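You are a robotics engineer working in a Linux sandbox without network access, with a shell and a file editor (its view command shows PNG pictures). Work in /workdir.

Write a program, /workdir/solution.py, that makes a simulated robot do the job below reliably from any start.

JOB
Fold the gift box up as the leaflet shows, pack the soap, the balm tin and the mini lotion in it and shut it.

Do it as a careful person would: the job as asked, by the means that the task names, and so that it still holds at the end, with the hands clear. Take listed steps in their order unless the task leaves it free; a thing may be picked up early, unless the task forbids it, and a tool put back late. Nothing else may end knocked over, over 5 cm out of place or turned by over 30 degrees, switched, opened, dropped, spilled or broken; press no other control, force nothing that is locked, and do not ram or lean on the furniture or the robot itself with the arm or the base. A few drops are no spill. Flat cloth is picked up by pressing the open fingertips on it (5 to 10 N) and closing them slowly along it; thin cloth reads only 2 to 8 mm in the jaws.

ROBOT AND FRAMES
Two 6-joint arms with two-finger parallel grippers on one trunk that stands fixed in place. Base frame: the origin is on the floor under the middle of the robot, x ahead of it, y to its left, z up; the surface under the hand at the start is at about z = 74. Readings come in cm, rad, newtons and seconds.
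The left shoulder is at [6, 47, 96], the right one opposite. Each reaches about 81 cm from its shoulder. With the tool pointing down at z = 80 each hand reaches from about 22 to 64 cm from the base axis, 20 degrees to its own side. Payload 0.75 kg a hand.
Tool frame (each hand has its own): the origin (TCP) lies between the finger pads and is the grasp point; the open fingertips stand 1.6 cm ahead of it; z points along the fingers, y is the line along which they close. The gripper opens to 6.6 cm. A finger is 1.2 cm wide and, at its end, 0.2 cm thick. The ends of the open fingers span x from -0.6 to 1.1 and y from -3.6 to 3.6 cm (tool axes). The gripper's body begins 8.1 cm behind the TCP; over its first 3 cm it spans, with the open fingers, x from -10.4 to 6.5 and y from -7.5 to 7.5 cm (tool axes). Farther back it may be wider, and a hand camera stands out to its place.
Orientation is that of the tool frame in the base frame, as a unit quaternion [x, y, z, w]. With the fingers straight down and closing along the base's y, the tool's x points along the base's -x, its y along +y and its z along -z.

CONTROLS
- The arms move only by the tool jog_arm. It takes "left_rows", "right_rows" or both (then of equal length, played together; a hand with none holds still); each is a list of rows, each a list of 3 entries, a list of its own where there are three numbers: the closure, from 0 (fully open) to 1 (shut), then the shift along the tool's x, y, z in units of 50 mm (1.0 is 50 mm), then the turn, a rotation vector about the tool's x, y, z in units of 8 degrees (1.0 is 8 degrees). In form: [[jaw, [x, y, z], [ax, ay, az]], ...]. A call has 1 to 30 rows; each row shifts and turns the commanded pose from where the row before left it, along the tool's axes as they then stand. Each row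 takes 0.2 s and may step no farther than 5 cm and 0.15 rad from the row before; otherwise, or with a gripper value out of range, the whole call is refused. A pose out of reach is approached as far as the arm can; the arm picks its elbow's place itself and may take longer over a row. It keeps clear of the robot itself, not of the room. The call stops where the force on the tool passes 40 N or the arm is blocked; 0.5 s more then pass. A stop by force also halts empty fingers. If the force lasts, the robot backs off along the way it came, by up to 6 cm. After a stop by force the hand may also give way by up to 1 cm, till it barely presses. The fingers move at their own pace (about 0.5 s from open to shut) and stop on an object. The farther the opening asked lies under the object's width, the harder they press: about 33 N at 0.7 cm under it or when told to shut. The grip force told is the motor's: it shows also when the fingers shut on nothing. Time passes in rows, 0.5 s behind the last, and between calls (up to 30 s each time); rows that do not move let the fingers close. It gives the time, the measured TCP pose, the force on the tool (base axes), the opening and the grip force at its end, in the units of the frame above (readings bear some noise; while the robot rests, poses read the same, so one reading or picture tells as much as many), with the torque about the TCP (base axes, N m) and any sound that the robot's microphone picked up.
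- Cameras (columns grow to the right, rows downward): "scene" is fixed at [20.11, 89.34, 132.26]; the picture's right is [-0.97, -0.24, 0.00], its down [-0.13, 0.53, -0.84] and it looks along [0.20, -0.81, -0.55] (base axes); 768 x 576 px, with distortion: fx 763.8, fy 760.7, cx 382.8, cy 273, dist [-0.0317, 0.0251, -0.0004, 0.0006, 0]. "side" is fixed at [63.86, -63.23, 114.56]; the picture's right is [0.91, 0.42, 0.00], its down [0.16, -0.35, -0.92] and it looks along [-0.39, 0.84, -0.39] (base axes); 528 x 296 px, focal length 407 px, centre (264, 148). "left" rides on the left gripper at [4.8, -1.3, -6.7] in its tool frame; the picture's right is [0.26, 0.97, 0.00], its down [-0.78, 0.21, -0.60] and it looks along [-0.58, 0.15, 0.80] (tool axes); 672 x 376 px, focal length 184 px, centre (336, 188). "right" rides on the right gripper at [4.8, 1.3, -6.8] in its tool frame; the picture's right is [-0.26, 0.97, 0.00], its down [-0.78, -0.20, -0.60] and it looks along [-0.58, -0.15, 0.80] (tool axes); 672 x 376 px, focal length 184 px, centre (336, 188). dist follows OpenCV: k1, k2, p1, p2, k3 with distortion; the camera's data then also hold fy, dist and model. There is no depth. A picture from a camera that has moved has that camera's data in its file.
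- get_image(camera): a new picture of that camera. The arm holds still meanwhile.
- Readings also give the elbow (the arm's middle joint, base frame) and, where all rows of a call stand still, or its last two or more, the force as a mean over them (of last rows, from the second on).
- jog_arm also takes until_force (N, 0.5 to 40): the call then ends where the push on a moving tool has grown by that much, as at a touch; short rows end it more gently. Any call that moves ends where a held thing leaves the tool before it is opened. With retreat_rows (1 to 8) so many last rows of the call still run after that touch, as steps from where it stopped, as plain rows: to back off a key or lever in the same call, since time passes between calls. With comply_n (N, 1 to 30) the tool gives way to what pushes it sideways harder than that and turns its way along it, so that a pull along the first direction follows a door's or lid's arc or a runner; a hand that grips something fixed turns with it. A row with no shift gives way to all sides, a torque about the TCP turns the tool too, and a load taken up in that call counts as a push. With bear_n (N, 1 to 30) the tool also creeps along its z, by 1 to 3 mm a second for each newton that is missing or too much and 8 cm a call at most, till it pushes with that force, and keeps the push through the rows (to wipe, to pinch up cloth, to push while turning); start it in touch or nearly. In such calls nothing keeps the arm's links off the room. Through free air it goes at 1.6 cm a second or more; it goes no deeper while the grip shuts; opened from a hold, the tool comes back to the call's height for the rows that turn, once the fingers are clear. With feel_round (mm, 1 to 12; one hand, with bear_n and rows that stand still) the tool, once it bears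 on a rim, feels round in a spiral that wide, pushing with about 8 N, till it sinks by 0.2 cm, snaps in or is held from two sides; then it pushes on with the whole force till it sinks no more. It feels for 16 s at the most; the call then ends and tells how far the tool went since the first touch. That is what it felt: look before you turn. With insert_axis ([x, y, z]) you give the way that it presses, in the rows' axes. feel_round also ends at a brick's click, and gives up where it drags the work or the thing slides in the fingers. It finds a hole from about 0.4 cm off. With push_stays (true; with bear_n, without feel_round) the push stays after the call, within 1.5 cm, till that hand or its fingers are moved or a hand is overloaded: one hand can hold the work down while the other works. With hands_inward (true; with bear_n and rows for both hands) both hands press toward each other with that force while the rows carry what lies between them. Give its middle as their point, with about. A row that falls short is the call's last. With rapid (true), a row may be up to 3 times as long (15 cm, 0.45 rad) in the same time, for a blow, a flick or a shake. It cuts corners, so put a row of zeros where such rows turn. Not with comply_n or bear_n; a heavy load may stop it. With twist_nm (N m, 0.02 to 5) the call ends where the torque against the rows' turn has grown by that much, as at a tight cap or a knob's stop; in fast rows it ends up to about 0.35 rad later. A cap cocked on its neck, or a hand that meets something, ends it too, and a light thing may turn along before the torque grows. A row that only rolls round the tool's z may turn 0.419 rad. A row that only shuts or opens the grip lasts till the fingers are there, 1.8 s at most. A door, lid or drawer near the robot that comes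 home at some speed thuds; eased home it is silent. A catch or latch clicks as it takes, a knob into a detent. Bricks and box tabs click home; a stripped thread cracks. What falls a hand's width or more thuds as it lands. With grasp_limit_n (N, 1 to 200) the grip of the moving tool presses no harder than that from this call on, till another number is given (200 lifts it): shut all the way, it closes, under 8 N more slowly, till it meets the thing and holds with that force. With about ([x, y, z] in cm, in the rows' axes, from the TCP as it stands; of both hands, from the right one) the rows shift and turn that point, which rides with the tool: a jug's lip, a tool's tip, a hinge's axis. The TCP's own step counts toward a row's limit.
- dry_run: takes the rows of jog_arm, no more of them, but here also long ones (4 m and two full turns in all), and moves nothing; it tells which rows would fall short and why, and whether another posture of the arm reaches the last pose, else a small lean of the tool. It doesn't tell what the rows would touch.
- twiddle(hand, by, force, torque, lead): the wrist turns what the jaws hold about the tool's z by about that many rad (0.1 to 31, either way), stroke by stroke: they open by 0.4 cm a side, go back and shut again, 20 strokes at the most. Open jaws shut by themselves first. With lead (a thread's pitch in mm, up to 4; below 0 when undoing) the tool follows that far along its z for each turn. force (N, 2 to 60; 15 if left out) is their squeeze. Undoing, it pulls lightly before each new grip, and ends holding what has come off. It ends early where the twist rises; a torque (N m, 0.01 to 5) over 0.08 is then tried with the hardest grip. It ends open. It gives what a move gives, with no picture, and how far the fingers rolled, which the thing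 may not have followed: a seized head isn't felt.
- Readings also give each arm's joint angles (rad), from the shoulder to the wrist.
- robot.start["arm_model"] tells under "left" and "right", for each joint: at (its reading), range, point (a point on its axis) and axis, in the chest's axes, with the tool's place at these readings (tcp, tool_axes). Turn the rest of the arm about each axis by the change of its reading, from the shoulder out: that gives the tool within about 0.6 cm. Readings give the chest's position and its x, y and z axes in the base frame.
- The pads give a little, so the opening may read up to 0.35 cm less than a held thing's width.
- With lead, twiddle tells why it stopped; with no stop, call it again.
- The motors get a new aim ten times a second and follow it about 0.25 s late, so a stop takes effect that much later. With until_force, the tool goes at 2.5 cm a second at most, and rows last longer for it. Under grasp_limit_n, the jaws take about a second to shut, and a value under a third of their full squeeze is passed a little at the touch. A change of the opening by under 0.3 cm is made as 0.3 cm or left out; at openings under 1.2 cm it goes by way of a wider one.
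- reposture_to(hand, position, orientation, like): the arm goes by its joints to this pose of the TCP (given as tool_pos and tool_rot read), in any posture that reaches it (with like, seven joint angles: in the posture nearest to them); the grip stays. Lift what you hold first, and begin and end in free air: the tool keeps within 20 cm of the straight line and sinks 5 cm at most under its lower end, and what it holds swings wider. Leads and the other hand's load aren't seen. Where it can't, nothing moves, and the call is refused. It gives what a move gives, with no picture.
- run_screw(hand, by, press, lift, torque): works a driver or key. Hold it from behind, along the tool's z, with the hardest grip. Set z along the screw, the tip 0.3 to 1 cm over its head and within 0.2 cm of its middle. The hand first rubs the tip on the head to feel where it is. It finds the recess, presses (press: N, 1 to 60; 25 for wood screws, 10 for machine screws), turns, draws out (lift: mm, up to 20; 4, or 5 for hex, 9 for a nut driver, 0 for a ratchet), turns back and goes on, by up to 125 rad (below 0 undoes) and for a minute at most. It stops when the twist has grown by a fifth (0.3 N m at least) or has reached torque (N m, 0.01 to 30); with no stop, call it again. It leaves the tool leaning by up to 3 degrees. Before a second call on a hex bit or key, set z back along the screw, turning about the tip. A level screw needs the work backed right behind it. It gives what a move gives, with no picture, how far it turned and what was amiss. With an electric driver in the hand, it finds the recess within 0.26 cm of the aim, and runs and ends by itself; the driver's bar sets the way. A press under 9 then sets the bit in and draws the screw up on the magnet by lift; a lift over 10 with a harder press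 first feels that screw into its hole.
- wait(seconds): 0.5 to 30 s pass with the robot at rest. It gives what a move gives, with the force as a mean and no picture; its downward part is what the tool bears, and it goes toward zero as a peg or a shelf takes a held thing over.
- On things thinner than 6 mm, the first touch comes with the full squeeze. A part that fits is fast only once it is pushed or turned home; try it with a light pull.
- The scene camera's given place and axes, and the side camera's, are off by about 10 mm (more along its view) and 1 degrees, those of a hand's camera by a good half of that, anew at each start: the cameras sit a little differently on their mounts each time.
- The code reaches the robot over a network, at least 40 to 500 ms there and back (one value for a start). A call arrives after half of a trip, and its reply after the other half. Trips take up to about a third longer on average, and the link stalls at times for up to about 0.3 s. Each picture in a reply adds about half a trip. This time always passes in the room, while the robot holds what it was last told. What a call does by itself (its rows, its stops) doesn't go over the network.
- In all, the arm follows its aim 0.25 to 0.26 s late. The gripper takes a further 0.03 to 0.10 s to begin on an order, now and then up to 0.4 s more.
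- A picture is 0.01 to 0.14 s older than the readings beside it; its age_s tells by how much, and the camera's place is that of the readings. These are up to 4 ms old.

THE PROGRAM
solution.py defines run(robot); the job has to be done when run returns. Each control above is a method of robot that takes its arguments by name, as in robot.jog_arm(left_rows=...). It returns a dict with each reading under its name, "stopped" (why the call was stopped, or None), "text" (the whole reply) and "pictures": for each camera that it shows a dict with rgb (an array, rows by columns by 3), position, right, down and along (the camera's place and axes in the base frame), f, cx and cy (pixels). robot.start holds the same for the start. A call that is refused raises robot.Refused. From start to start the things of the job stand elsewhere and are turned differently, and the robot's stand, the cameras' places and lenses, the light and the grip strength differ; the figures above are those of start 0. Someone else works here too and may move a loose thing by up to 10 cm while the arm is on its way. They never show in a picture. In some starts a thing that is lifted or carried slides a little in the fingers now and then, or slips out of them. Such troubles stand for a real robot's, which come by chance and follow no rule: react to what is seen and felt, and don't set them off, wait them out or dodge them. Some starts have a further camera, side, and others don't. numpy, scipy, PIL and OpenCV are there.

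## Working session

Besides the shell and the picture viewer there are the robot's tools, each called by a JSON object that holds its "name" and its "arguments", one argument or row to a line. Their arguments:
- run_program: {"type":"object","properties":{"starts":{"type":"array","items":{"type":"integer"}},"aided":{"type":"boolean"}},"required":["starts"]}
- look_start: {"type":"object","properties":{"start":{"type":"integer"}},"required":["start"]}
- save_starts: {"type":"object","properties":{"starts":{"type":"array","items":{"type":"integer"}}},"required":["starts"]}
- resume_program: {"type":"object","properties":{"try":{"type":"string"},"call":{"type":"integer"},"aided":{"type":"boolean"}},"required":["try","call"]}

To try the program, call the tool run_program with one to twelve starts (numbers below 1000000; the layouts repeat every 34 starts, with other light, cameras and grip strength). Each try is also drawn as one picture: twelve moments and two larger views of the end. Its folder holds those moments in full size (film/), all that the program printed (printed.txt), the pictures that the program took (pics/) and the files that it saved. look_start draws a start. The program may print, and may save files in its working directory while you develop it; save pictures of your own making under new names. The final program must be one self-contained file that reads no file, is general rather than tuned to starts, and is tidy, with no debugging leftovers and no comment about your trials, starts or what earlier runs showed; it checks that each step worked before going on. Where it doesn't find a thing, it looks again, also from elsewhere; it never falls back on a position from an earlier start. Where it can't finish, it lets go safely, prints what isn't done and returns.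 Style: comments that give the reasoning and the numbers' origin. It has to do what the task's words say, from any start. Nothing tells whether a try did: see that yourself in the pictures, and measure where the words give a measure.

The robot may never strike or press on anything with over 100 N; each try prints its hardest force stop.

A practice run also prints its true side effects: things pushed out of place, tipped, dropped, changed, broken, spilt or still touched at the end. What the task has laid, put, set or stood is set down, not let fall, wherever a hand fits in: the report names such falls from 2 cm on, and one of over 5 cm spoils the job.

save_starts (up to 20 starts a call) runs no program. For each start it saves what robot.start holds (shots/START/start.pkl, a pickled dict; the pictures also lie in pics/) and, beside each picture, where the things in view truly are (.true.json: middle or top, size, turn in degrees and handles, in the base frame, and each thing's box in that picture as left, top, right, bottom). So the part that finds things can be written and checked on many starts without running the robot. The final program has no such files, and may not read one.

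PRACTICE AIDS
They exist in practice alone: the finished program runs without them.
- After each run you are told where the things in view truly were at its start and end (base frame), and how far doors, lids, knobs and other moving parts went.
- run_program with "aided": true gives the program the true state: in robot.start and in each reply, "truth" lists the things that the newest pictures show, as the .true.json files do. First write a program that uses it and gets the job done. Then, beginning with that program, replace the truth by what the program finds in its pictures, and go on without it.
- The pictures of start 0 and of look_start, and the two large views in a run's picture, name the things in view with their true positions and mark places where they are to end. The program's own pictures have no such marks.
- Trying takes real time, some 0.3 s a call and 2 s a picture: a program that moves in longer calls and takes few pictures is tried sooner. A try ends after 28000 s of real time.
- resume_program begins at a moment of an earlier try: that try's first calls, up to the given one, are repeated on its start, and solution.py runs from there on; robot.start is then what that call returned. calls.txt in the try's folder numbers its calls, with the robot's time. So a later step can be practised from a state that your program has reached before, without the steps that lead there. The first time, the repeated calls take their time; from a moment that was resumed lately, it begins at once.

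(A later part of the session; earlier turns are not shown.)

```bash
cd /workdir; cat dev/p7.py
```

```text
def wall_arc(b,A,o,u):
    """moves on a circle about the hinge through o: angle, radius, push toward the hinge, push round it"""
    def arc(a,r,fr,fn,**k): b.to(A,o+u*r*cosd(a)+EZ*(r*sind(a)+.14*(1-cosd(a))),F=u*(-fr*cosd(a)-fn*sind(a))+EZ*(-fr*sind(a)+fn*cosd(a)),**k)
    return arc
class Job(Bot):
    def drag(s,x,y,yaw,F=7):
        pts={s.L:V(0,12,.27),s.R:min([V(-11,-9,.27),V(-6,-14.5,.27)],key=lambda q:np.linalg.norm(s.c+s.B@q-SH['right']))}
        for A,q in pts.items():
            R=s.toward(A,q); s.over(A,q+EZ*.8,R,corner(R),1)
        for A,q in pts.items(): s.to(A,q,F=(0,0,-F))
        s.go('press')
        c0,y0=s.c.copy(),s.W.yaw; c1=V(x,y,TABLE); n=int(max(np.linalg.norm(c1-c0),abs(yaw-y0)/5))+1
        for i in range(1,n+1):
            s.c=c0+(c1-c0)*i/n; s.B=rz(y0+(yaw-y0)*i/n)
            for A,q in pts.items(): s.to(A,q,s.toward(A,q),F=(0,0,-F),n=1)
        s.go('drag')
        for A,q in pts.items(): s.to(A,q+EZ*2)
        s.up(s.L,10); s.go('off'); s.W.moved(2,8,c1,yaw); s.see('left',(30,20,12,8,5,3,2))
    def check(s,cam,cm=.5,deg=2,**folds):
        s.W.moved(cm,deg); sweeps=[]
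        for n,(a,spread,*span) in folds.items():
            n=n.replace('_',' '); s.W.fold(n,a,spread)
            if span: sweeps.append((n,np.arange(span[0],span[1]+1,spread)))
        return s.see(cam,(14,9,6,4,3,2),sweeps)
    def butt(s,A,R,o,u,L,F,w=6.6):
        q=o+u*(L+.45); s.over(A,q+EZ*.7,R,corner(R,u,w),1-w/6.6,z=2.5 if np.linalg.norm(s.at(A)-q)<8 else 9)
        s.to(A,q-EZ*.15,F=-EZ*2); s.go()
        for extra in(1.2,.8,.8):
            gap=(s.now(A)-o)@u-L
            if gap<-.03 and extra<1: break
            q=s.at(A); q[2]=max(q[2],s.now(A)[2]-.05)
            s.to(A,q,F=-u*F-EZ*3,jaw=1-max(1.5,A.w-2*max(gap,0)-extra)/6.6,n=4); s.go(); A.P=corner(R,u,A.w); s.show([A],'butt')
        A.rebase(); h=s.now(A)-u*L
        return h,wall_arc(s,A,h,u)
    def brace(s,A,F):
        s.to(A,s.at(A),F=V(F[0],F[1],(A.force)[2]),n=3)
    def nudge(s,A,R,o,u,L,top,F=11,fn=1.2,w=6.6):
        h,arc=s.butt(A,R,o,u,L,5,w); rise=0; other=s.L if A is s.R else s.R; s.brace(other,u*F*.5); arc(0,L,F*.7,-3,n=1)
        while rise<L*math.radians(top)-.01:
            rise=min(rise+.1+.4*min(rise,.8),L*math.radians(top)); arc(math.degrees(rise/L),L,F*min(1,.7+rise*.3),min(fn*(1+rise/3),rise*10-2),n=1)
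        s.go('lift'); held=np.linalg.norm(s.now(A)-h)>L-.8; rest=max(3,.55*top-4)
        s.brace(other,(0,0)); arc(rest,L,F*.4,0,n=4); arc(rest,L+.9,0,0,jaw=1-w/6.6,P=corner(R,u,w),n=3); s.go('free')
        return held
    def side(s,name,R,y1,y2):
        sg=1 if name=='far_side' else -1; L=4.76; need=lambda a:.355*(.45*a+14); A=s.L; u=EX*sg; top=24
        for i in range(8):
            held=s.nudge(A,R,V(sg*8.65,y1,0),u,L,top); s.check('left',**{name:(4,3)})
            if not held: top=max(14,top-5); continue
            if top<17: top+=10; continue
            arc=wall_arc(s,A,V(sg*8.65,y2,0),u)
            arc(0,L+.9,0,0); s.go(); arc(0,L-.5,2,0)
            for a,r in((10,4.3),(20,4.1),(30,3.9),(40,3.7),(55,3.6),(68,3.6)): arc(a,r,3*(a<35),need(a)/4.5)
            s.go('scoop'); s.check('left',**{name:(65,8,0,80)})
            if s.W.angle(name.replace('_',' '))>45: break
            s.up(A,7); arc(45,9,0,0)
        s.press(name,R,y2)
    def dwell(s,t): s.last=s.r.wait(seconds=t); s.calls+=1; s.upd(s.last); s.show([],'dwell')
    def press(s,name,R,y,F=10.5,t=25):
        sg=1 if name=='far_side' else -1; need=lambda a:.355*(.45*a+14); A=s.L; u=EX*sg; arc=wall_arc(s,A,V(sg*8.65,y,0),u)
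        arc(80,3.8,0,need(80)/4,jaw=1,P=corner(R,u,0),n=4)
        for a in range(92,141,12): arc(a,3.9,0,need(a)/3.8)
        arc(142,3.9,0,F); s.go('over'); s.dwell(t)
        for a in(135,122,110,*range(103,65,-6)): arc(a,4,0,max(0,(a-85)/10),n=1)
        arc(62,6.4,0,0); s.up(A,9); s.go('rest'); s.check('left',**{name:(82,8),name[:-4]+'front_ear':(-4,5),name[:-4]+'back_ear':(-4,5)})
    def ear(s,sg,e,top=150,t=4,th=82):
        A=s.L; n=V(sg*cosd(th),0,sind(th)); o=V(sg*8.65,e*6.57,.135)+n*2.7
        def pose(a):
            d=e*EY*cosd(a)+V(-sg*sind(th),0,cosd(th))*sind(a); return o+d*4.5,frame(-n*cosd(11)+d*sind(11),sg*d)
        q,R=pose(-3); s.over(A,q+n*3.3,R,TIP,.4); s.to(A,q); s.go(learn=True); s.to(A,q,jaw=1,n=3); s.go('grip')
        for a in np.linspace(0,top,22): s.to(A,*pose(a),n=1)
        s.go('turn'); s.dwell(t)
        for a in np.linspace(top,88,10)[1:]: s.to(A,*pose(a),n=1)
        s.go('back'); q,R=pose(88); s.to(A,q,jaw=.65,n=3); s.to(A,q+n*3.5); s.up(A,9); s.go('rest')
    def grip_wall(s,q,R):
        A=s.L; s.over(A,q+EX*np.sign(q[0])*.3,R,TIP,.4); s.to(A,q,jaw=1,n=4); s.go('grip')
    def tilt_front(s,top=74):
        A=s.L; R=rot(EY,-4)@lean(0,36,x=-EY); o=V(0,-6.9,.135); q=V(-8.77,0,1.9); s.grip_wall(q,R)
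        def swing(a): Q=rot(EX,a); s.to(A,o+Q@(q-o),Q@R,n=1)
        for a in np.linspace(0,top,12)[1:]: swing(a)
        s.go('tilt'); s.dwell(6)
        for a in np.linspace(top,36,7)[1:]: swing(a)
        s.go('half'); x=s.at(s.R)[0]; s.up(s.R,3); s.to(s.R,(x,-18,11)); s.go('flap')
        for a in np.linspace(36,0,7)[1:]: swing(a)
        s.go('down')
    def carry(s,A,x,y,yaw):
        q=s.at(A); R=s.B.T@A.goal[1]; s.c=V(x,y,TABLE); s.B=rz(yaw); s.to(A,q,R,step=1.5); s.go('carry'); s.W.moved(1,3,s.c,yaw)
        s.to(A,q,jaw=.5,n=3); s.to(A,q+R[:,2]*-5); s.up(A,9); s.go('free')
    ROLL=((-14.3,3.6,46,0,1.2,.1),(-10.7,6,46,0,2.4,1.1),(-8,7.6,45,2.2,3.5,.7),(-5.9,8,33,3.6,3,-2),(-4.7,6.6,22,4.4,1.2,-5.6),(-4.3,4.9,13,4.8,.4,-7.7),(-4,3.5,5,4.4,-2.8,-7.2),(-4.4,1.8,0,3.6,-6.1,-4.5))
    def roll(s):
        A=s.R
        def key(y,z,lam,w,fy=0,fz=0):
            R=rot(EX,lam)@rot(EY,-np.interp(lam,(10,45),(27,10)))@frame(-EZ,-EX)
            return dict(q=(0,y,z),R=R,P=V(.25,np.sign(R[1,1])*w/2,1.6),F=(0,fy,fz),jaw=1-w/6.6)
        k=key(-18,3.6,46,0); s.over(A,(0,-18.5,7),k['R'],k['P'],k['jaw']); s.to(A,**k); s.go(learn=True)
        for i,k in enumerate(s.ROLL): s.to(A,**key(*k),n=5); s.go(f'K{i+1}')
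        s.to(A,**key(-5,1.7,-5,2.4,-6,-2),n=5); s.to(A,(0,-6.1,1.7),P=TIP,jaw=1,n=4); s.go('K10'); clicks=0
        for lam,fz in((5,0),(-5,-12),(13,0),(-5,-12),(13,0),(-6,-18)):
            k=key(-6.56+max(0,A.w-.95)/2,1.8,lam,0); s.to(A,k['q'],k['R'],TIP,F=EZ*fz,n=5); s.go(f'lam{lam}'); clicks+=s.last['text'].count('click')
            if clicks>=2: break
        s.to(A,s.at(A),key(0,0,3,0)['R'],n=3); s.go('level')
    def lid_up(s,tilt=20):
        A=s.R; q=s.at(A); R=s.B.T@A.goal[1]; o=V(0,-7.03,0); back=V(0,6.9,.135); L=s.L; H=lean(0,45,x=EY)
        def pose(t,b,r=19,**k):
            Q=rot(EX,t); s.to(A,o+Q@(q-o),Q@R,**k); return o+Q@(back+rot(EX,b)@V(0,r,-.14)-o)
        s.up(L,9); L.travel(s.c+s.B@V(0,30,14),s.B@H,TIP,1); s.go(learn=True)
        s.to(L,(0,32,8)); pose(tilt,0); s.go('tilted'); s.to(L,(0,25,8)); s.go('under')
        for t,b in((tilt,5),(tilt,15),(tilt,25),(15,40),(8,57),(0,75),(0,87),(0,99)): s.to(L,pose(t,b,n=3),n=3,F=rot(EX,t+b)@EZ)
        s.go('up'); s.dwell(8)
        for b in range(90,39,-10): s.to(L,pose(0,b,n=2),n=2)
        s.to(L,(0,26,16)); s.to(L,(0,26,24)); s.go('rest')
    def lid(s,more=0):
        b,a=s.W.angle('back wall')+more,s.W.angle('lid'); Q=rot(EX,a+b); return V(0,6.9,.135)+rot(EX,b)@EY*4.81,Q@EY,Q@EZ
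    def regrip(s,x=-4,g=36):
        A=s.R; R=rot(EY,-g)@frame(-EZ,-EX); s.to(A,s.at(A),jaw=.65,n=3); s.to(A,(x+1,-6.56,3),R); s.to(A,(x,-6.56,2.7)); s.go(learn=True); s.to(A,s.at(A),jaw=1,n=4); s.go('regrip')
    def slide(s,A,x,y,yaw,tilt=0):
        q=s.at(A); R=s.B.T@A.goal[1]; o=V(0,-7.03,0); s.B=rz(yaw)@rot(EX,tilt); s.c=V(x,y,TABLE)+rz(yaw)@o-s.B@o; s.to(A,q,R,step=1.5); s.go('carry'); s.W.tilted(s.c,yaw,tilt)
    def look_lid(s,**folds):
        A=s.L; s.up(A,22); A.travel(s.c+rz(s.W.yaw)@V(0,12,25),rz(s.W.yaw)@lean(0,22,x=-EY),TIP,0); s.go()
        s.check('left',1,3,**{**dict(back_wall=(42,6,18,70),lid=(0,5)),**folds}); s.see('scene',(9,6,4,3,2))
    def bend(s,pose,top,rest,t,z=21,a0=0):
        A=s.L; q,R=pose(a0); s.over(A,q-R[:,2]*4.5,R,TIP,.2,z=z); s.to(A,q); s.go(learn=True); s.to(A,q,jaw=1,n=4); s.go('grip')
        for a in np.linspace(a0,top,24): s.to(A,*pose(a),n=1)
        s.go('turn'); s.dwell(t)
        for a in np.linspace(top,rest,10)[1:]: s.to(A,*pose(a),n=1)
        q,R=pose(rest); s.to(A,q,jaw=.65,n=3); s.to(A,q-R[:,2]*5); s.up(A,z); s.go('rest')
    def wing(s,sg,top=150,t=20,k=33,blk=1):
        H,u,n=s.lid(); o=H+u*9.2+sg*EX*8.17
        def pose(a): d=sg*EX*cosd(a)+n*sind(a); return o+d*2.6,frame(-u*cosd(k)-d*sind(k),-blk*d)
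        s.bend(pose,top,88,t)
    def flap(s,top=110,t=2,blk=1,k=5,x=2):
        b=s.W.angle('back wall')
        def pose(a):
            H,u,n=s.lid(np.interp(a,(60,top),(0,min(0,148-top-b)))); d=u*cosd(a)+n*sind(a); return H+u*12.79+EX*x+d*1.6,frame(-d*cosd(k)+EX*sind(k),-blk*EX)
        s.bend(pose,top,.6*top,t,a0=s.W.angle('flap'))
    def let_go(s,A):
        q=s.at(A); R=s.B.T@A.goal[1]; s.to(A,q,jaw=.6,n=3); s.to(A,q+R[:,2]*-5); s.up(A,9); s.go('free'); s.W.tilted(V(*s.c[:2],TABLE),s.W.yaw,0,False); s.adopt()
    def shut(s,x=0):
        A,R=s.L,s.R; b0=s.W.angle('back wall'); f0=s.W.angle('flap')
        def on_lid(a,r,gap=0): return V(x,6.9,.135)+rot(EX,min(a,87))@EY*4.81+rot(EX,a)@V(0,r,-.14-gap)
        def push(a,gap=0,r=None,fy=0,**k):
            r=r or np.interp(a,(50,145),(11.5,5.3)); q=on_lid(a,r,gap); lam=np.interp(a,(50,90,150,168),(52,44,44,38)); Q=rot(EX,-lam)@frame(-EZ,-EX)
            return dict(q=q,R=Q,P=V(.25,-np.sign(Q[1,1])*3.5,1.6),jaw=0,F=rot(EX,a)@EZ*np.interp(a,(b0,90),(0,20))/r+EY*fy,**k)
        k=push(b0,2.5,16); s.over(A,k['q'],k['R'],k['P'],0,z=21); s.to(A,**push(b0,2)); s.go('behind',learn=True)
        Q=lean(-10,-45,x=-EY); s.over(R,(x,-6.55,5.8),Q,corner(Q),1); s.to(R,(x,-6.55,4.95),F=(0,0,-18)); s.go('hold')
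        for a in np.linspace(b0,144,13): s.to(A,**push(a,n=2)); s.to(R,s.at(R),F=(0,np.interp(a,(b0,90,120,144),(1,5,5,1)),-18),n=2)
        s.go('over'); s.to(R,s.at(R)); s.to(R,(x,-10,7),n=3); s.go('clear'); s.to(A,**push(155,n=5)); s.to(R,(x,-11,11)); s.go('lower',learn=True)
        def on_flap(a,f,r,gap=0,F=0,**k): G=rot(EX,a+f); return dict(q=on_lid(a,12.79,-.14)+G@V(0,r,-.14-gap),R=Q,P=V(.25-.6*np.interp(a+f,(215,235),(0,1)),0,1.6),F=G@EZ*F,**k)
        s.to(R,**on_flap(155,f0,2.8,1.2)); s.go('front',learn=True)
        for f in np.linspace(f0,106,6): F=(f-f0)/(106-f0)*5; s.to(R,**on_flap(155,f,2.7,F=F,n=2)); s.to(A,**push(155,fy=-F*.7,n=2))
        s.go('tuck')
        for a,r in((159,2.4),(163,1.9),(166,1.4)): s.to(R,**on_flap(a,104,r,F=6,n=3)); s.to(A,**push(a,fy=-4,n=3))
        s.go('in'); s.to(R,(x,-8,8)); s.to(A,**push(166,n=3)); s.to(R,(x,-7.5,10)); s.to(R,on_lid(166,11.3,1.2),P=corner(Q)); s.go('free')
        s.to(R,on_lid(166,11.3)); s.go(); s.to(R,on_lid(180,11.5),F=(0,0,-10),n=8); s.to(A,s.at(A)+V(0,1,1.5),n=4); s.go('shut'); s.dwell(5); s.up(R,12); s.up(A,14); s.go('off')
```

```bash
cd /workdir; cat dev/mock.py dev/mk.sh dev/lg dev/kin.py dev/geom.py; for i in 19 20 21 22 23 24 25 26 27 28; do echo "--- e$i"; cat dev/e$i.py; done
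```

```text
"""offline kinematic check: python3 dev/mock.py start [start..]; prints margins that are small"""
import sys,os,pickle,math,numpy as np; sys.path.insert(0,'/workdir/dev')
os.chdir('/workdir')
from geom import truth
from scipy.spatial import cKDTree
from scipy.spatial.transform import Rotation as Rot
def boxpts(x0,x1,y0,y1,h0,h1,d=1.2):
    g=[np.linspace(a,b,max(2,int(abs(b-a)/d)+2)) for a,b in((x0,x1),(y0,y1),(h0,h1))]
    P=np.stack(np.meshgrid(*g),-1).reshape(-1,3); m=np.zeros(len(P),bool)
    for i in range(3): m|=(P[:,i]==g[i][0])|(P[:,i]==g[i][-1])
    P=P[m]; P[:,2]=1.6-P[:,2]; return P
BODY=np.vstack([boxpts(-3,3.5,-7.6,7.6,9.7,13),boxpts(4.8,6.5,-2.2,2.2,8.2,10.5),boxpts(-11,-6,-2.2,2.2,11.2,16),boxpts(-3.5,3.5,-3.5,3.5,13,24)])
def cloud(w):
    F=[(.25+sx*(.6+.315*min(h,7.3)),sy*(w/2+(.105*h if k==0 else .2+.424*h)),1.6-h) for h in np.arange(0,9.7,.8) for sx in(-1,0,1) for sy in(-1,1) for k in(0,1)]
    return np.vstack([BODY,np.clip(F,[-9,-7.6,-20],[9,7.6,9])])
src=open('solution.py').read().replace("open('log.txt','w')","open('/tmp/mocklog.txt','w')").replace('cv2.imwrite(name+','cv2.imwrite("/tmp/"+name+')
verbose='-v' in sys.argv
for st in [a for a in sys.argv[1:] if a[0]!='-']:
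    M={}; exec(src,M); T=truth(int(st)); start=pickle.load(open(f'shots/{st}/start.pkl','rb')); start['truth']=list(T.values()); bots=[]; trace={'left':[],'right':[]}
    oi=M['Bot'].__init__; oa=M['Arm'].aim; og=M['Bot'].go
    def init(s,r): bots.append(s); oi(s,r)
    def aim(s,q):
        n=len(s.rows); oa(s,q); trace[s.h]+=[(q,s.jaw)]*(len(s.rows)-n); top[s.h]=max(top.get(s.h,0),s.qc[1])
    top={}
    def go(s,tag=None,*a,**k):
        n=max(map(len,trace.values())); m={}
        def mn(k,v): m[k]=min(m.get(k,99),v)
        for i in range(n):
            C={}
            for A in(s.L,s.R):
                t=trace[A.h]; q,j=t[min(i,len(t)-1)] if t else (A.qd,A.jaw); p,R=A.pose(q); c=C[A.h]=p+cloud(6.6*(1-j))@R.T; h=A.h[0]
                if not t: continue
                mn(h+'ext',60.6-np.linalg.norm(p-19.98*R[:,2]-M['SH'][A.h])); mn(h+'q4',math.degrees(min(q[4],2.2-q[4]))/10); mn(h+'q35',(175-math.degrees(np.abs(q[[3,5]]).max()))/5)
                mn(h+'plat',np.maximum(c[:,0]-17,c[:,2]-83.3).min()); mn(h+'tab',c[:len(BODY),2].min()-74)
                if not getattr(s,'packing',0):
                    for n_ in('soap','balm tin','mini lotion','parts board'):
                        it=T.get(n_)
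                        if it: e=np.abs((c-it['centre'])@M['rz'](it['yaw']))-np.array(it['size'])/2; mn(h+n_[:4],np.linalg.norm(np.maximum(e,0),axis=1).min()+.5)
                l=c[c[:,1]>-5]; 
                if len(l): mn(h+'leaf',((max(58,s.c[0]+18)+(l[:,2]-74)*.7-l[:,0])*.82).min())
            dd=cKDTree(C['left']).query(C['right'])[0]
            if dd.min()<m.get('gg',99): where=(f'{i}/{n}',((C['right'][dd.argmin()]-s.c)@s.B).round())
            mn('gg',dd.min())
        for t in trace.values(): t.clear()
        for h in top: m[h[0]+'q1']=70-math.degrees(top[h])
        top.clear()
        bad={k:round(float(v),1) for k,v in m.items() if v<(2 if not verbose else 4)}
        if bad: print(st,s.calls,tag,bad,*(where if 'gg' in bad else ()))
        og(s,tag,*a,**k)
    def see(s,name,*a):
        s.W.share=1; s.adopt(); return 200
    def find(w,cam):
        b=T['gift box']; w.moved(1,1,b['centre'],b['yaw']); return True
    M['Bot'].see=see; M['World'].find_blank=find; M['World'].fit=lambda *a:200; M['Bot'].__init__=init; M['Arm'].aim=aim; M['Bot'].go=go
    class Robot:
        def jog_arm(r,**k):
            b=bots[0]; d=dict(start); d['stopped']=None; d['text']=''; d['t']=0
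            for A in(b.L,b.R):
                p,R=M['fk'](A.h,A.qd); q=A.qd*M['SG'][A.h]
                d[A.h+'_joint angles']=[q[0],q[1],0,*q[2:]]; d[A.h+'_tool_pos']=p; d[A.h+'_tool_rot']=Rot.from_matrix(R).as_quat(); d[A.h+'_gripper_width']=6.6*(1-A.jaw)
            if hasattr(b,'c'): T['gift box']['centre']=list(b.c); T['gift box']['yaw']=math.degrees(math.atan2(b.B[1,0],b.B[0,0]))
            return d
        def get_image(r,camera): return {'pictures':{camera:start['pictures']['scene']}}
        def wait(r,**k): return r.jog_arm()
    r=Robot(); r.start=start
    try: M['run'](r)
    except Exception as e:
        import traceback; print(st,'EXC',e,[f.name+':'+str(f.lineno) for f in traceback.extract_tb(e.__traceback__)][1:4])
#!/bin/bash
# mk.sh exp.py : build solution.py from the dev library and an experiment
cd /workdir; python3 - "$@" <<'EOP'
import sys,re,base64,pickle,numpy as np
s=open('dev/lib3.py').read().replace('#KIN',open('dev/kin.py').read()).replace('#VIS',open('dev/vis.py').read()+open('dev/goods.py').read())+''.join(open(f).read() for f in sys.argv[1:])
for p in re.findall(r"restore\('([^']+)'\)",s):
    s=s.replace("pickle.load(open(path,'rb'))","pickle.loads(__import__('base64').b64decode(%r))"%base64.b64encode(open(p,'rb').read()).decode())
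open('solution.py','w').write(s)
EOP
#!/bin/bash
# lg [n] : last run's log, constant angles left out
cat ${2:-$(/workdir/dev/L)}/log.txt | sed -E 's/(fbe|ffe|nbe|nfe|fs|ns|fw)=(8[7-9]|9[0-2]) //g; s/iw=(9[7-9]|10[0-2]) //; s/wt=(7[7-9]|8[0-2]) //' | tail -n ${1:-200} | cut -c1-260
L1=math.hypot(30,6); A1=math.atan2(6,30); L2=30.0; L3=19.98
SH={'left':V(6,47,96),'right':V(6,-47,96)}
SG={'left':V(-1,1,1,-1,1,-1),'right':V(1,1,1,1,1,1)}
R0=np.array([[0,0,1],[0,1,0],[-1,0,0.]])
def Rx(a): c,s=math.cos(a),math.sin(a); return np.array([[1,0,0],[0,c,-s],[0,s,c]])
def Ry(a): c,s=math.cos(a),math.sin(a); return np.array([[c,0,s],[0,1,0],[-s,0,c]])
def Rz(a): c,s=math.cos(a),math.sin(a); return np.array([[c,-s,0],[s,c,0],[0,0,1]])
def fk(h,q,jac=False):
    A=Rz(q[0]); el=SH[h]+A@V(L1*math.sin(q[1]+A1),0,L1*math.cos(q[1]+A1))
    F=A@Ry(q[1]+q[2]-math.pi/2); w=el+L2*F[:,0]; G=F@Rx(q[3]); H=G@Ry(q[4]); R=H@Rx(q[5])@R0; p=w+L3*R[:,2]
    if not jac: return p,R
    ax=[V(0,0,1),A[:,1],A[:,1],F[:,0],G[:,1],H[:,0]]; pt=[SH[h],SH[h],el,w,w,w]
    return p,R,np.array([np.r_[np.cross(a,p-o),a] for a,o in zip(ax,pt)]).T
def ik(h,p,R,like=None):
    w=p-L3*R[:,2]-SH[h]; r=math.hypot(w[0],w[1]); d=math.hypot(r,w[2])
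    if d>L1+L2-1e-3: return None
    q0=math.atan2(w[1],w[0]); q1=math.atan2(r,w[2])-math.acos((L1*L1+d*d-L2*L2)/(2*L1*d))-A1
    q2=math.pi-math.acos((L1*L1+L2*L2-d*d)/(2*L1*L2))+A1
    M=(Rz(q0)@Ry(q1+q2-math.pi/2)).T@R@R0.T
    q4=math.acos(np.clip(M[0,0],-1,1)); q3=math.atan2(M[1,0],-M[2,0]); q5=math.atan2(M[0,1],M[0,2])
    q=V(q0,q1,q2,q3,q4,q5)
    if like is not None:
        wr=lambda a:(a+math.pi)%(2*math.pi)-math.pi
        alt=V(q0,q1,q2,wr(q3+math.pi),-q4,wr(q5+math.pi))
        if np.abs(alt-like).sum()<np.abs(q-like).sum(): q=alt
    return q
def joints(h,rd): return V(*rd[h+'_joint angles'])[[0,1,3,4,5,6]]*SG[h]
import json,glob,pickle,numpy as np,cv2,collections
np.set_printoptions(precision=2,suppress=True)
def truth(s):
    T={}
    for f in glob.glob(f'shots/{s}/pics/*.true.json'):
        for t in json.load(open(f))['things']: T[t['name']]=t
    return T
def proj(c,P):
    d=P-c['position']; x=d@c['right']; y=d@c['down']; z=d@c['along']; x=x/z;y=y/z
    if 'dist' in c:
        k1,k2,p1,p2,k3=c['dist']; r=x*x+y*y; g=1+k1*r+k2*r*r+k3*r**3
        x,y=x*g+2*p1*x*y+p2*(r+2*x*x),y*g+p1*(r+2*y*y)+2*p2*x*y
    return np.stack([c['cx']+c['f']*x,c['cy']+c.get('fy',c['f'])*y],-1)
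if __name__=='__main__':
  A=collections.defaultdict(list); ims={}
  for s in range(34):
    T=truth(s); b=T['gift box']; a=np.radians(b['yaw']); R=np.array([[np.cos(a),-np.sin(a),0],[np.sin(a),np.cos(a),0],[0,0,1]]); c=np.array(b['centre']); c[2]=74
    for n,t in T.items():
        if 'pivot' in t: A[n].append(np.r_[(np.array(t['pivot'])-c)@R,(np.array(t['centre'])-c)@R,np.array(t['axis'])@R,t['shut_open'], (np.array(t['handles'][0])-c)@R if 'handles' in t else []])
        if n=='leaflet': print(s,'leaflet in box frame',(np.array(t['centre'])-c)@R,t['yaw']-b['yaw'])
    d=pickle.load(open(f'shots/{s}/start.pkl','rb')); cam=d['pictures']['scene']
    yy,xx=np.mgrid[32:-20:-0.04,-16:16:0.04]
    P=np.stack([xx,yy,0*xx+.25],-1)@R.T+c
    uv=proj(cam,P).astype(np.float32)
    ims[s]=cv2.remap(cam['rgb'][...,::-1].copy(),uv[...,0],uv[...,1],cv2.INTER_CUBIC)
  for n,v in A.items(): print(n,len(v),np.mean(v,0))
  red=lambda im:cv2.GaussianBlur(((im[...,2].astype(np.float32)-im[...,1])/(im.astype(np.float32).sum(2)+20)).clip(0,.25),(0,0),3)
  ref=red(ims[33]); Ws=[];out=[]
  for s in [33,0,3,7,9,11,15,19,21,22,26,27,28,30,24,13,4,17,31]:
    W=np.eye(3,dtype=np.float32)
    try: cc,W=cv2.findTransformECC(cv2.resize(ref,None,fx=.25,fy=.25),cv2.resize(red(ims[s]),None,fx=.25,fy=.25),W,cv2.MOTION_HOMOGRAPHY,(3,200,1e-6))
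    except Exception as e: continue
    S=np.diag([4,4,1.]); W=S@W@np.linalg.inv(S)
    if cc>0.985: Ws.append(W/W[2,2]); out.append(cv2.warpPerspective(ims[s],W,(800,1300),flags=cv2.WARP_INVERSE_MAP+cv2.INTER_CUBIC))
  print(len(out)); m=np.mean(out,0).astype(np.uint8)
  m=cv2.warpPerspective(m,np.mean(Ws,0),(800,1300))
  m=np.clip(m*1.5,0,255).astype(np.uint8)
  for x in range(-15,16): cv2.line(m,(int((x+16)*25),0),(int((x+16)*25),20 if x%5 else 1300),(255,255,0),1)
  for y in range(-19,32): cv2.line(m,(0,int((32-y)*25)),(20 if y%5 else 800,int((32-y)*25)),(255,255,0),1)
  cv2.imwrite('pics/blank.png',m)
--- e19
def run(robot):
    b=Job(robot); L,R=b.L,b.R; b.restore('runs/028_start33/w69.pkl')
    L.travel(b.c+b.B@V(-13.5,9,7),b.B@lean(-9,36,x=-EY),TIP,0)
    b.side('near_side',lean(-9,36,x=-EY),-3,2)
    b.hold(R,0,-14,lean(-5,-42,x=-EY),22); b.check('left')
    for sg,e,lx,ly in((-1,1,-10,0),(1,1,15,10),(1,-1,-5,18),(-1,-1,-5,14)):
        b.ear(L,sg,e,lean(lx,ly,x=-EY)); n='far' if sg>0 else 'near'; b.check('left',**{n+'_side':(67,6),n+('_back' if e>0 else '_front')+'_ear':(88,8,0,100)})
    b.check('scene')
--- e20
def run(robot):
    b=Job(robot); L,R=b.L,b.R; b.restore('runs/031_start33/w126.pkl')
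    if not R.force.any(): b.hold(R,0,-14,lean(-5,-35,x=-EY),22)
    b.tilt_front(); b.front_up(); b.shift(L,39,12.5); b.roll()
--- e21
def run(robot):
    b=Job(robot); L,R=b.L,b.R; b.survey()
    q=V(SIDE*8.65,2,1.8); b.grip_wall(q,lean(0,32,x=-EY)); b.to(L,q,F=-EZ*8); b.go('press')
    b.roll(0,DY)
--- e22
def run(robot):
    b=Job(robot); L,R=b.L,b.R; b.restore('runs/031_start33/w97.pkl'); A=L; need=lambda a:.355*(.45*a+14)
    for sg,Rr,y2,plan in((-1,lean(-9,30,x=-EY),2,((105,2),(135,2),(135,5))),(1,lean(12,25,x=-EY),1,((105,2),(135,2),(135,5)))):
        u=EX*sg; arc=wall_arc(b,A,V(sg*8.65,y2,0),u)
        b.over(A,V(sg*11.6,y2,3.3),Rr,corner(Rr,-u,0),1)
        for top,st in plan:
            for a in np.linspace(75,top,6): arc(a,3.9,0,need(a)/3.8*np.clip((a-70)/60,0,1))
            b.go('held')
            arc(105,4,0,2,n=5); b.go()
            for a in range(105-st,59,-st):
                arc(a,4,0,max(0,(a-85)/10),n=1)
                if a in(95,85,75,65): b.go(f' a{a}')
            b.go('   rest')
        arc(62,6.4,0,0); b.up(A,9); b.go()
    b.last=robot.wait(seconds=10); b.upd(b.last); b.show([],'later')
--- e23
def run(robot):
    b=Job(robot); L,R=b.L,b.R; b.restore('runs/031_start33/w97.pkl')
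    for n,sg,Rr,y in(('near_side',-1,lean(-9,30,x=-EY),2),('far_side',1,lean(12,25,x=-EY),1)):
        b.over(L,V(sg*11.6,y,3.3),Rr,corner(Rr,-EX*sg,0),1); b.press(n,Rr,y)
    for sg,e,lx,ly in((-1,1,-10,0),(1,1,15,10),(1,-1,-5,18),(-1,-1,-5,14)):
        b.ear(L,sg,e,lean(lx,ly,x=-EY)); n='far' if sg>0 else 'near'; b.check('left',**{n+'_side':(80,6),n+('_back' if e>0 else '_front')+'_ear':(88,8,0,100)})
    b.tilt_front(); b.check('right',front_wall=(2,6))
--- e24
def run(robot):
    b=Job(robot); L,R=b.L,b.R; b.restore('runs/035_start33/w109.pkl')
    b.hold(R,3,-15.3,lean(-3,-42,x=-EY),18)
    b.check('left',near_side=(85,4),far_side=(85,4),near_front_ear=(-5,5),near_back_ear=(-5,5))
    for sg,e in((1,1),(-1,1),(-1,-1),(1,-1)):
        b.ear(sg,e); n='far' if sg>0 else 'near'; b.check('left',**{n+'_side':(80,6),n+('_back' if e>0 else '_front')+'_ear':(85,8,0,100)})
    b.tilt_front(); b.check('right',front_wall=(2,6))
--- e25
def run(robot):
    b=Job(robot); L,R=b.L,b.R; b.restore('runs/037_start33/w155.pkl')
    if not R.force.any(): b.hold(R,5.5,-15,lean(0,-40,x=-EY),18)
    b.tilt_front(); b.up(R,12); R.travel(V(36,-8,88),R.goal[1],TIP); b.go(); b.carry(L,39,12,0); b.check('left',1,3,front_wall=(30,8),near_side=(82,4))
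    b.hold(L,0,3,lean(3,38,x=-EY),20); b.roll(); b.up(L,9); b.go(); b.check('left',front_wall=(90,3),wall_top=(90,3),inner_wall=(90,3),near_side=(88,3),far_side=(88,3))
--- e26
def run(robot):
    b=Job(robot); L,R=b.L,b.R; b.restore('runs/038_start33/w167.pkl')
    b.hold(L,0,4.3,lean(3,38,x=-EY),20); b.roll(); b.up(L,12); b.go(); b.regrip(); b.slide(R,42,13,5)
    b.check('left',1,3,front_wall=(90,1),wall_top=(80,2),inner_wall=(100,2),near_side=(90,1),far_side=(90,1),near_front_ear=(90,1),far_front_ear=(90,1))
    b.lid_up(); b.slide(R,45,13,22); b.check('left',1,3,back_wall=(50,6),lid=(0,3))
    b.wing(1); b.check('left',back_wall=(50,4),far_wing=(88,8)); b.wing(-1); b.slide(R,41,14,5); b.check('left',1,3,back_wall=(50,4),near_wing=(88,8)); b.flap(); b.check('left',back_wall=(40,6),flap=(82,8))
    b.let_go(R); b.check('left',back_wall=(40,6)); b.shut(); b.dwell(3)
--- e27
def run(robot):
    b=Job(robot); L,R=b.L,b.R; b.restore('runs/042_start33/w221.pkl'); b.W.tilted(b.c,b.W.yaw,0)
    b.look_lid(flap=(-5,8)); b.flap(); b.let_go(R); b.look_lid(flap=(62,8))
    b.shut(); b.park(L); b.park(R); b.dwell(3); b.dwell(20); snap(b,'end','scene'); b.show([],'end')
--- e28
def run(robot):
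    b=Job(robot); L,R=b.L,b.R; b.restore('runs/042_start33/w221.pkl'); shots=[]
    def shot(cam):
        r=robot.get_image(camera=cam); b.calls+=1; b.upd(r); shots.append((cam,r,{k:dict(v) for k,v in b.T.items()})); b.show([],cam)
    b.up(L,24)
    for q,Rm in(((-14,16,15),lean(0,0,x=-EX)),((-14,22,12),lean(-10,10,x=rz(150)@EX)),((-4,14,24),lean(0,15,x=-EX)),((0,26,20),lean(0,15,x=EY)),((10,24,20),lean(0,15,x=rz(30)@EX)),((0,6,22),lean(0,25,x=-EY))):
        b.up(L,20); L.travel(b.c+b.B@V(q[0],q[1],max(20,q[2])),b.B@Rm,TIP,0); b.to(L,q); b.go(learn=True); shot('left'); 
    b.up(L,24); L.travel(V(32,40,98),frame([0,0,-1],[-1,0,0]),TIP); b.go(); shot('scene'); shot('right')
    pickle.dump(shots,open('shots.pkl','wb'))
```

View /workdir/pics/lay.png

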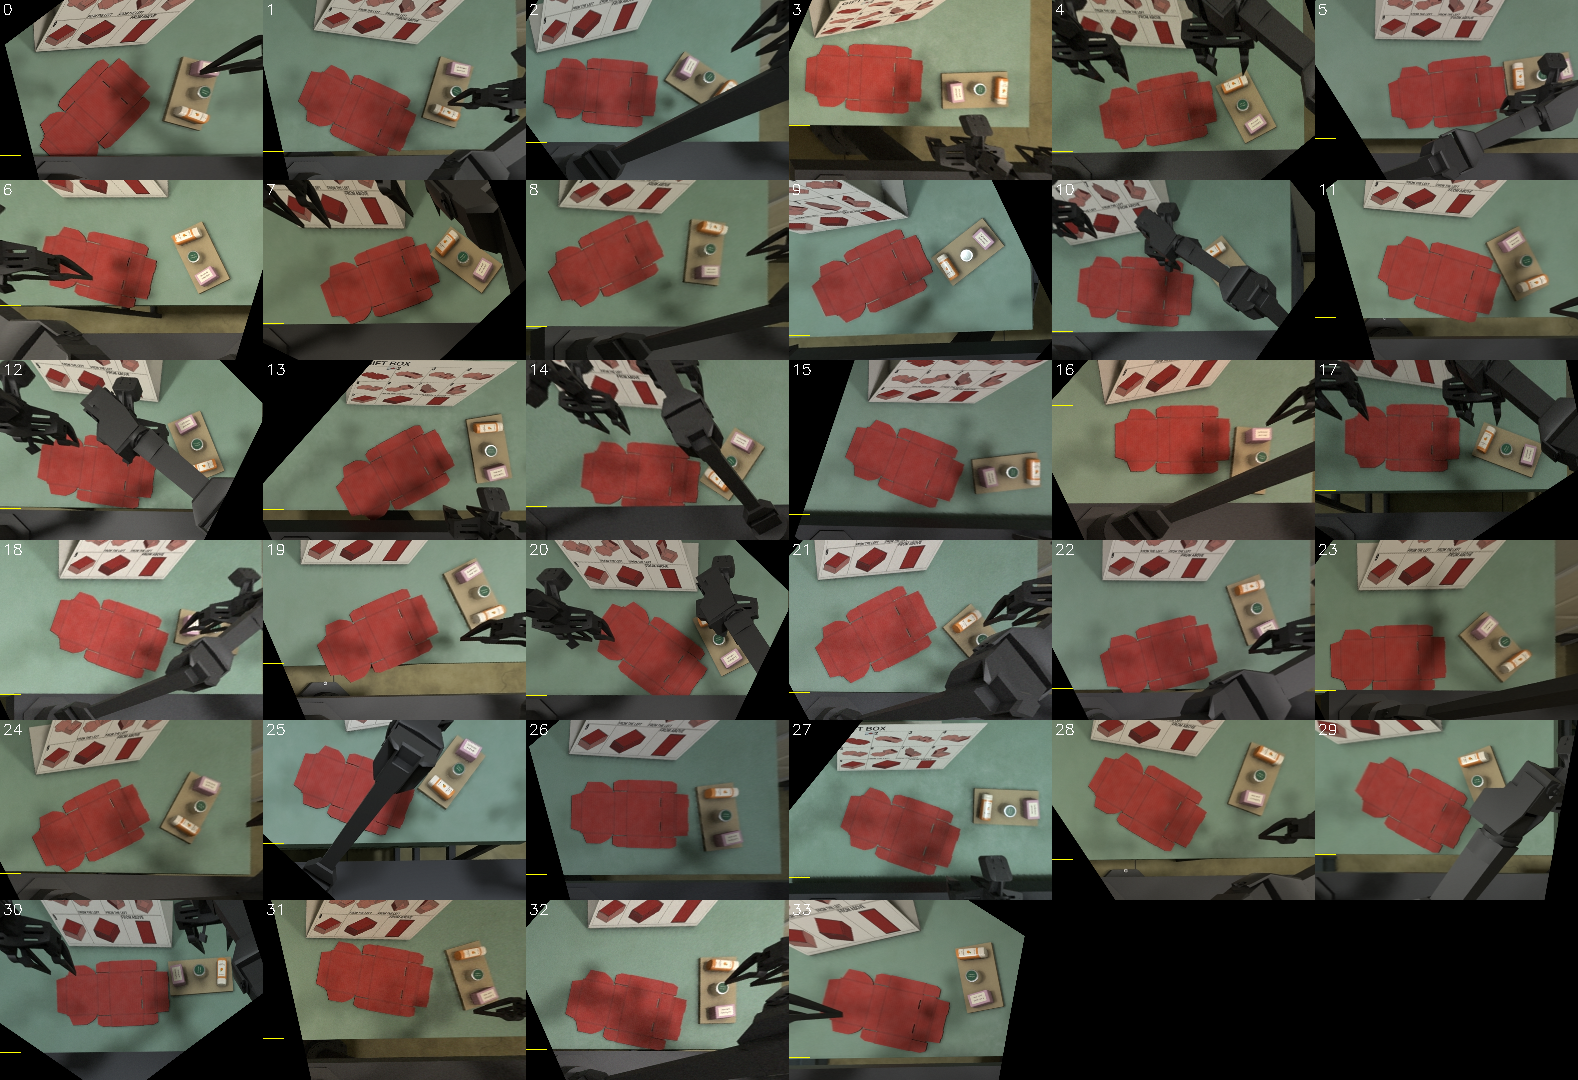

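```bash
cd /workdir; cat dev/vis.py | sed -n 60,167p; dev/lg 200 runs/044_start33
```

```text
    turn=lambda v:np.einsum('nij,nj->ni',Rs,v)
    P=turn(RIM)+ts; uv=project(cam,P); t=project(cam,P+.05*turn(ALONG))-uv
    n=t[:,::-1]*V(1,-1); n/=np.linalg.norm(n,axis=1,keepdims=True)+1e-9
    n*=np.sign(((project(cam,P+.05*turn(OUT))-uv)*n).sum(1))[:,None]
    face=Rs[:,:,2]*CARD/2; P=P+face*np.sign(((project(cam,P+face)-uv)*n).sum(1))[:,None]; uv=project(cam,P)
    mask=silhouette(cam,T); H,W=mask.shape
    ok=((P-cam['p'])@cam['R'][:,2]>3)&(uv.min(1)>4)&(uv[:,0]<W-5)&(uv[:,1]<H-5)
    for d in(2.2,4,max(4,reach*.6)):
        q=np.rint(uv+n*d).astype(int); ok&=mask[q[:,1].clip(0,H-1),q[:,0].clip(0,W-1)]==0
    i=np.flatnonzero(ok)
    if not len(i): return i,P[i],uv[i],n[i],np.zeros(0),np.zeros(0,bool)
    P,uv,n=P[i],uv[i],n[i]; s=np.arange(-reach-3,reach+3.1)
    q=(uv[:,None]+s[None,:,None]*n[:,None]).astype(np.float32); prof=cv2.remap(cam['chan'],q[...,0],q[...,1],cv2.INTER_LINEAR,borderMode=cv2.BORDER_REPLICATE)
    lin,red,green=prof[...,0],prof[...,1],prof[...,2]
    good=(red[:,:-6]>.2)&(red[:,6:]<.12)&(green[:,6:]>45)&(red[:,5:-1]<.14)
    drop=(lin[:,2:-4]-lin[:,4:-2])*good*np.exp(-.5*(s[3:-3]/reach)**2)
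    k=drop.argmax(1); r=np.arange(len(i)); found=drop[r,k]>6
    win=lin[r[:,None],k[:,None]+np.arange(7)]; fall=np.maximum(win[:,:-1]-win[:,1:],0)
    off=s[k+3]+(fall*np.arange(-2.5,3)).sum(1)/(fall.sum(1)+1e-6)
    return i,P,uv,n,off,found
def slopes(cam,P,n):
    """pixels along n per cm of each point's motion"""
    uv=project(cam,P); return np.stack([((project(cam,P+.01*e)-uv)*n).sum(1)/.01 for e in np.eye(3)],1)
def turn(w): return Rot.from_rotvec(w).as_matrix()
class World:
    """state: per arm 6 joint offsets, 3 shift, 6 mount; scene camera 6; box 6; hinges 14; the picture's own 6"""
    AT={'left':0,'right':15,'scene':30}; BOX=36; FOLD=42; OWN=56
    def __init__(s,start):
        arm=np.r_[np.radians([1.5,1.2,1.5,3.5,2,2.5]),.25,.25,.4,[.45]*3,[.009]*3]
        s.x=np.zeros(62); s.x[s.BOX+2]=TABLE
        s.P=np.diag(np.r_[arm,arm,[1.2]*3,[.015]*3,3,3,.02,.001,.001,.1,[.1]*14,[1]*6]**2); s.mount={}; s.tuning=True
        for h in{'left','right'}&set(start.get('pictures',())):
            cam=camera(start['pictures'][h]); p,R=fk(h,joints(h,start)); s.mount[h]=((cam['p']-p)@R,R.T@cam['R'])
    @property
    def c(s): return s.x[s.BOX:s.BOX+3].copy()
    @property
    def yaw(s): return math.degrees(s.x[s.BOX+5])
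    def angle(s,n): return s.x[s.FOLD+HINGES.index(n)]
    def expect(s,i,value,spread):
        if value is not None: s.x[i]=value
        s.P[i,:]=0; s.P[:,i]=0; s.P[i,i]=spread**2
    def fold(s,n,value,spread): s.expect(s.FOLD+HINGES.index(n),value,spread)
    def moved(s,cm,deg,c=None,yaw=None):
        for k in(0,1): s.expect(s.BOX+k,None if c is None else c[k],cm)
        s.expect(s.BOX+5,None if yaw is None else math.radians(yaw),math.radians(deg))
    def tilted(s,c,yaw,tilt,held=True):
        s.moved(1,3,c,yaw); s.expect(s.BOX+2,c[2],.25 if held else .02)
        for k,e in enumerate((cosd(yaw),sind(yaw))): s.expect(s.BOX+3+k,math.radians(tilt)*e,.03 if held else .001)
    @property
    def B(s): b=s.x[s.BOX:s.FOLD]; return turn(V(b[3],b[4],0))@Rz(b[5])
    def frames(s,x=None):
        x=s.x if x is None else x; b=x[s.BOX:s.FOLD]
        return unfold(b[:3],turn(V(b[3],b[4],0))@Rz(b[5]),x[s.FOLD:s.OWN])
    def place(s,cam,x):
        """the camera where the state puts it, and how its place and turn depend on the state"""
        h=cam['name']; i=s.AT[h]; A=np.zeros((6,len(x))); A[:,s.OWN:]=np.eye(6)
        if h=='scene':
            p,R=cam['p0']+x[i:i+3],turn(x[i+3:i+6])@cam['R0']; A[:,i:i+6]=np.eye(6)
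        else:
            t,Q,J=fk(h,cam['q']+x[i:i+6],True); m,M=s.mount[h]; r=Q@(m+x[i+9:i+12]); p,R=t+x[i+6:i+9]+r,Q@turn(x[i+12:i+15])@M
            J[:3]+=np.cross(J[3:].T,r).T; A[:,i:i+6]=J; A[:3,i+6:i+9]=np.eye(3); A[:3,i+9:i+12]=Q; A[3:,i+12:i+15]=Q
        return dict(cam,p=p+x[s.OWN:s.OWN+3],R=turn(x[s.OWN+3:])@R),A
    def view(s,name,reply):
        cam=prepare(camera(reply['pictures'][name])); cam.update(name=name,p0=cam['p'],R0=cam['R'])
        if name!='scene': m,M=s.mount[name]; R=cam['R']@M.T; cam['q']=ik(name,cam['p']-R@m,R)
        s.x[s.OWN:]=0
        return s.place(cam,s.x)[0]
    def fit(s,cam,reaches=(14,9,6,4,3,2)):
        own=V(.07,.07,.07,.002,.002,.002)*(.3 if cam['name']=='scene' else 1)
        for k in range(6): s.expect(s.OWN+k,0,own[k])
        free=np.arange(0 if s.tuning else s.BOX,len(s.x)); x=s.x.copy(); W=np.linalg.inv(s.P[np.ix_(free,free)])
        for reach in reaches:
            cam,A=s.place(cam,x); T=s.frames(x); i,P,uv,n,off,ok=edges(cam,T,reach)
            if ok.sum()<20: return 0
            tried=len(i); i,P,n,off=i[ok],P[ok],n[ok],off[ok]; G=slopes(cam,P,n)
            J=-np.c_[G,np.cross(P-cam['p'],G)]@A; J[:,s.BOX:s.FOLD]=np.c_[G,np.cross(P-x[s.BOX:s.BOX+3],G)]
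            for k,h in enumerate(HINGES):
                R,t=T[h]; _,o,axis,_=PANELS[h]
                J[:,s.FOLD+k]=MOVES[OWNER[i],k]*(np.cross(P-t-R@V(*o,0),G)@R@V(*axis,0))*math.pi/180
            J=J[:,free]; d=np.zeros(len(free)); noise=max(.5,reach/4)
            for _ in range(5):
                w=1/(1+((off-J@d)/noise/1.5)**2)/(2*noise)**2; H=J.T@(J*w[:,None])+W; d=np.linalg.solve(H,J.T@(w*off)-W@(x-s.x)[free])
            x[free]+=d
        good=np.abs(off-J@d)<1; s.seen=np.bincount(OWNER[i[good]],minlength=len(PANELS)); s.share=good.sum()/len(good); s.tried=tried
        s.cam=s.place(cam,x)[0]
        if good.sum()<20 or s.share<.7: return 0
        s.x=x; s.P[np.ix_(free,free)]=np.linalg.inv(H)
        return good.sum()
    def misfit(s,cam,x):
        """red outside the card's outline plus table inside it, in pixels"""
        mask=silhouette(cam,s.frames(x))>0; red,green=cam['chan'][...,1],cam['chan'][...,2]
        return np.count_nonzero(np.where(mask,(red<.12)&(green>45),red>.2))
    def sweep(s,cam,name,angles):
        k=s.FOLD+HINGES.index(name); x=s.x.copy(); cost=[]
        for x[k] in angles: cost.append(s.misfit(cam,x)+abs(x[k]-s.x[k])*.5)
        s.x[k]=angles[int(np.argmin(cost))]
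    def find_blank(s,cam):
        """the blank's outline, slid and turned over a map of the red on the table"""
        step=.5; xs,ys=np.arange(0,90,step),np.arange(-35,75,step); G=np.stack([*np.meshgrid(xs,ys),np.full((len(ys),len(xs)),TABLE+CARD)],-1)
        uv=project(cam,G).astype(np.float32); chan=cv2.remap(cam['chan'],uv[...,0],uv[...,1],cv2.INTER_LINEAR)
        vote=(chan[...,1]>.2).astype(np.float32)-((chan[...,1]<.12)&(chan[...,2]>45)); best=(0,)
        for yaw in range(-180,180,3):
            shape=np.zeros((131,131),np.uint8)
            for *_,poly in PANELS.values(): cv2.fillConvexPoly(shape,np.rint((np.array(poly)@rz(yaw)[:2,:2].T/step+65)*8).astype(np.int32),1,shift=3)
            score=cv2.filter2D(vote,-1,2.*shape-cv2.dilate(shape,np.ones((7,7))),borderType=cv2.BORDER_CONSTANT)/shape.sum(); k=np.unravel_index(score.argmax(),score.shape)
            if score[k]>best[0]: best=(score[k],G[k],yaw)
        if best[0]<.4: return False
        s.moved(3,6,best[1],best[2]); return s.fit(cam,(30,20,12,8,5,3,2))>80
#224 see left n189 0.99 bw=37 gw=91 nw=90 f=-7 | 0.0,-0.2,-0.3 T2 bw=36 fbe=86 ffe=90? gw=86? f=-10 iw=100 l=4? nbe=86 nw=88 wt=80
#225 see scene n226 0.90 bw=36 gw=91 nw=90 f=-9 | -0.1,-0.0,-0.4 T2 bw=36 fbe=86 ffe=90? gw=86? f=-10 iw=100 l=4? nbe=86 nw=88 wt=80
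#229 grip l 1.9,22.3,11.0 e -0.1,-0.2,-0.2 F 0,-1,-0 | -0.1,-0.0,-0.4 T2 bw=36? fbe=86? ffe=90? gw=86 f=-10 nbe=86 nw=88 
#230 turn l 1.7,19.8,11.3 e -0.3,-0.0,-0.1 F -2,2,1 | -0.4,-0.0,-0.4 T1 bw=36 fbe=86? ffe=90? fs=89? gw=86 f=107 nbe=86 nw=88 
#231 dwell | -0.4,-0.0,-0.4 T1 bw=36 fbe=86? ffe=90? fs=89? gw=86 f=107 nbe=86 nw=88 
#232 rest l 1.3,19.8,20.7 e -0.3,0.0,-0.3 F -0,1,-1 w2.3 | -0.4,0.1,-0.4 T1 bw=38 fbe=86? ffe=90? gw=86 f=59 nbe=86 nw=88? 
#233 free r -7.8,-6.8,8.9 e 0.0,0.0,-0.1 F 1,1,-2 w2.7 | -0.4,0.1,-0.4 bw=38? fbe=86? ffe=90? gw=86 f=59 nbe=86 nw=88 
#235 see left n226 0.99 bw=40 gw=91 nw=90 f=62 | 0.0,-0.1,-0.0 bw=38? fbe=86? ffe=90? gw=86 f=59 iw=100 nbe=86 nw=88 wt=79
#236 see scene n232 0.90 bw=39 gw=90 nw=90 f=61 | -0.0,0.0,-0.0 bw=38? fbe=86? ffe=90? gw=86 f=59 iw=100 nbe=86 nw=88 wt=79
#239 behind l 0.1,20.9,8.8 e 0.1,-0.0,0.0 F -0,0,1 | -0.0,0.0,-0.0 bw=39 fbe=86? ffe=90? fs=89? gw=86 f=59 nbe=86 nw=88 
#242 hold r 0.1,-6.8,5.1 e 0.1,-0.2,0.1 F -4,-6,26 | -0.0,0.0,-0.0 bw=39? fbe=86? ffe=90? gw=86 f=59 nbe=86 nw=88 
#243 over l -0.3,2.7,8.1 e -0.3,-0.2,-0.1 F -2,2,6 r 0.1,-6.7,4.9 e 0.1,-0.1,-0.0 F -5,-7,27 | -0.0,0.1,-0.0 bw=90 ffe=90? fs=89? gw=86 f=58 l=53 ns=89? nw=88 
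#244 clear r -0.1,-9.8,6.7 e -0.1,0.2,-0.3 F 3,3,-3 | 0.1,0.1,-0.0 bw=90 ffe=90? fs=89? gw=86 f=58 l=54 ns=89? nw=88 
#245 lower l -0.3,2.3,7.1 e -0.3,-0.1,-0.2 F -2,0,3 r -0.2,-10.8,10.6 e -0.2,0.2,-0.4 F 3,4,-2 | 0.1,0.1,-0.0 bw=90 ffe=90? fs=89? gw=87 f=58 l=66 nfe=90? nw=88 
#246 front r -0.1,-7.5,10.0 e -0.1,0.0,0.2 F -3,-4,1 | 0.1,0.1,-0.0 bw=90 ffe=90? fs=89? gw=87 f=58 l=66 ns=89? nw=88 
#247 tuck l -0.2,2.3,7.0 e -0.2,-0.1,-0.3 F -1,5,1 r 0.2,-5.0,8.0 e 0.2,0.0,0.3 F -2,-9,4 | 0.1,0.2,-0.0 bw=85 ffe=90? fs=89? gw=87 f=91 l=75 ns=89? nw=88 
#248 in l -0.1,2.1,6.3 e -0.1,0.0,-0.1 F -4,7,5 r 0.1,-5.2,7.0 e 0.1,0.2,0.3 F 0,-4,2 | 0.2,0.3,-0.0 bw=86 ffe=90? fs=89? gw=87 f=93 l=81 ns=89? nw=88 
#249 free l -0.1,1.9,6.2 e -0.1,-0.1,-0.1 F -1,1,5 r -0.1,-3.6,9.1 e -0.1,-0.2,0.1 F -4,-3,0 | 0.2,0.1,-0.0 bw=86 ffe=90? fs=89? gw=87 f=93 l=81 ns=89? nw=88 
#251 shut l -0.1,3.2,8.1 e -0.1,0.2,0.3 F 3,-1,-2 r -0.3,-4.5,4.4 e -0.3,-0.2,-0.6 F -0,0,8 | 0.2,0.1,-0.0 bw=89 ffe=90? fs=89? gw=87? f=86 l=94 nw=88 
#252 dwell | 0.2,0.1,-0.0 bw=89 ffe=90? fs=89? gw=87? f=86 l=94 nw=88 
#253 off l 0.0,5.9,14.1 e 0.0,0.1,0.1 F -0,-0,-2 r -0.2,-3.9,11.8 e -0.1,0.0,-0.2 F 0,0,-2 | 0.2,0.1,-0.0 bw=88 ffe=90? fs=89? gw=87? f=84 l=95 nw=88 
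#256 dwell | 0.2,0.1,-0.0 bw=88 ffe=90? gw=88 f=84? fw=90? iw=100? l=95 nw=88 
#257 dwell | 0.2,0.1,-0.0 bw=88 ffe=90? gw=88 f=84? fw=90? iw=100? l=95 nw=88 
#258 end | 0.2,0.1,-0.0 bw=88 ffe=90? gw=88 f=84? fw=90? iw=100? l=95 nw=88 
```

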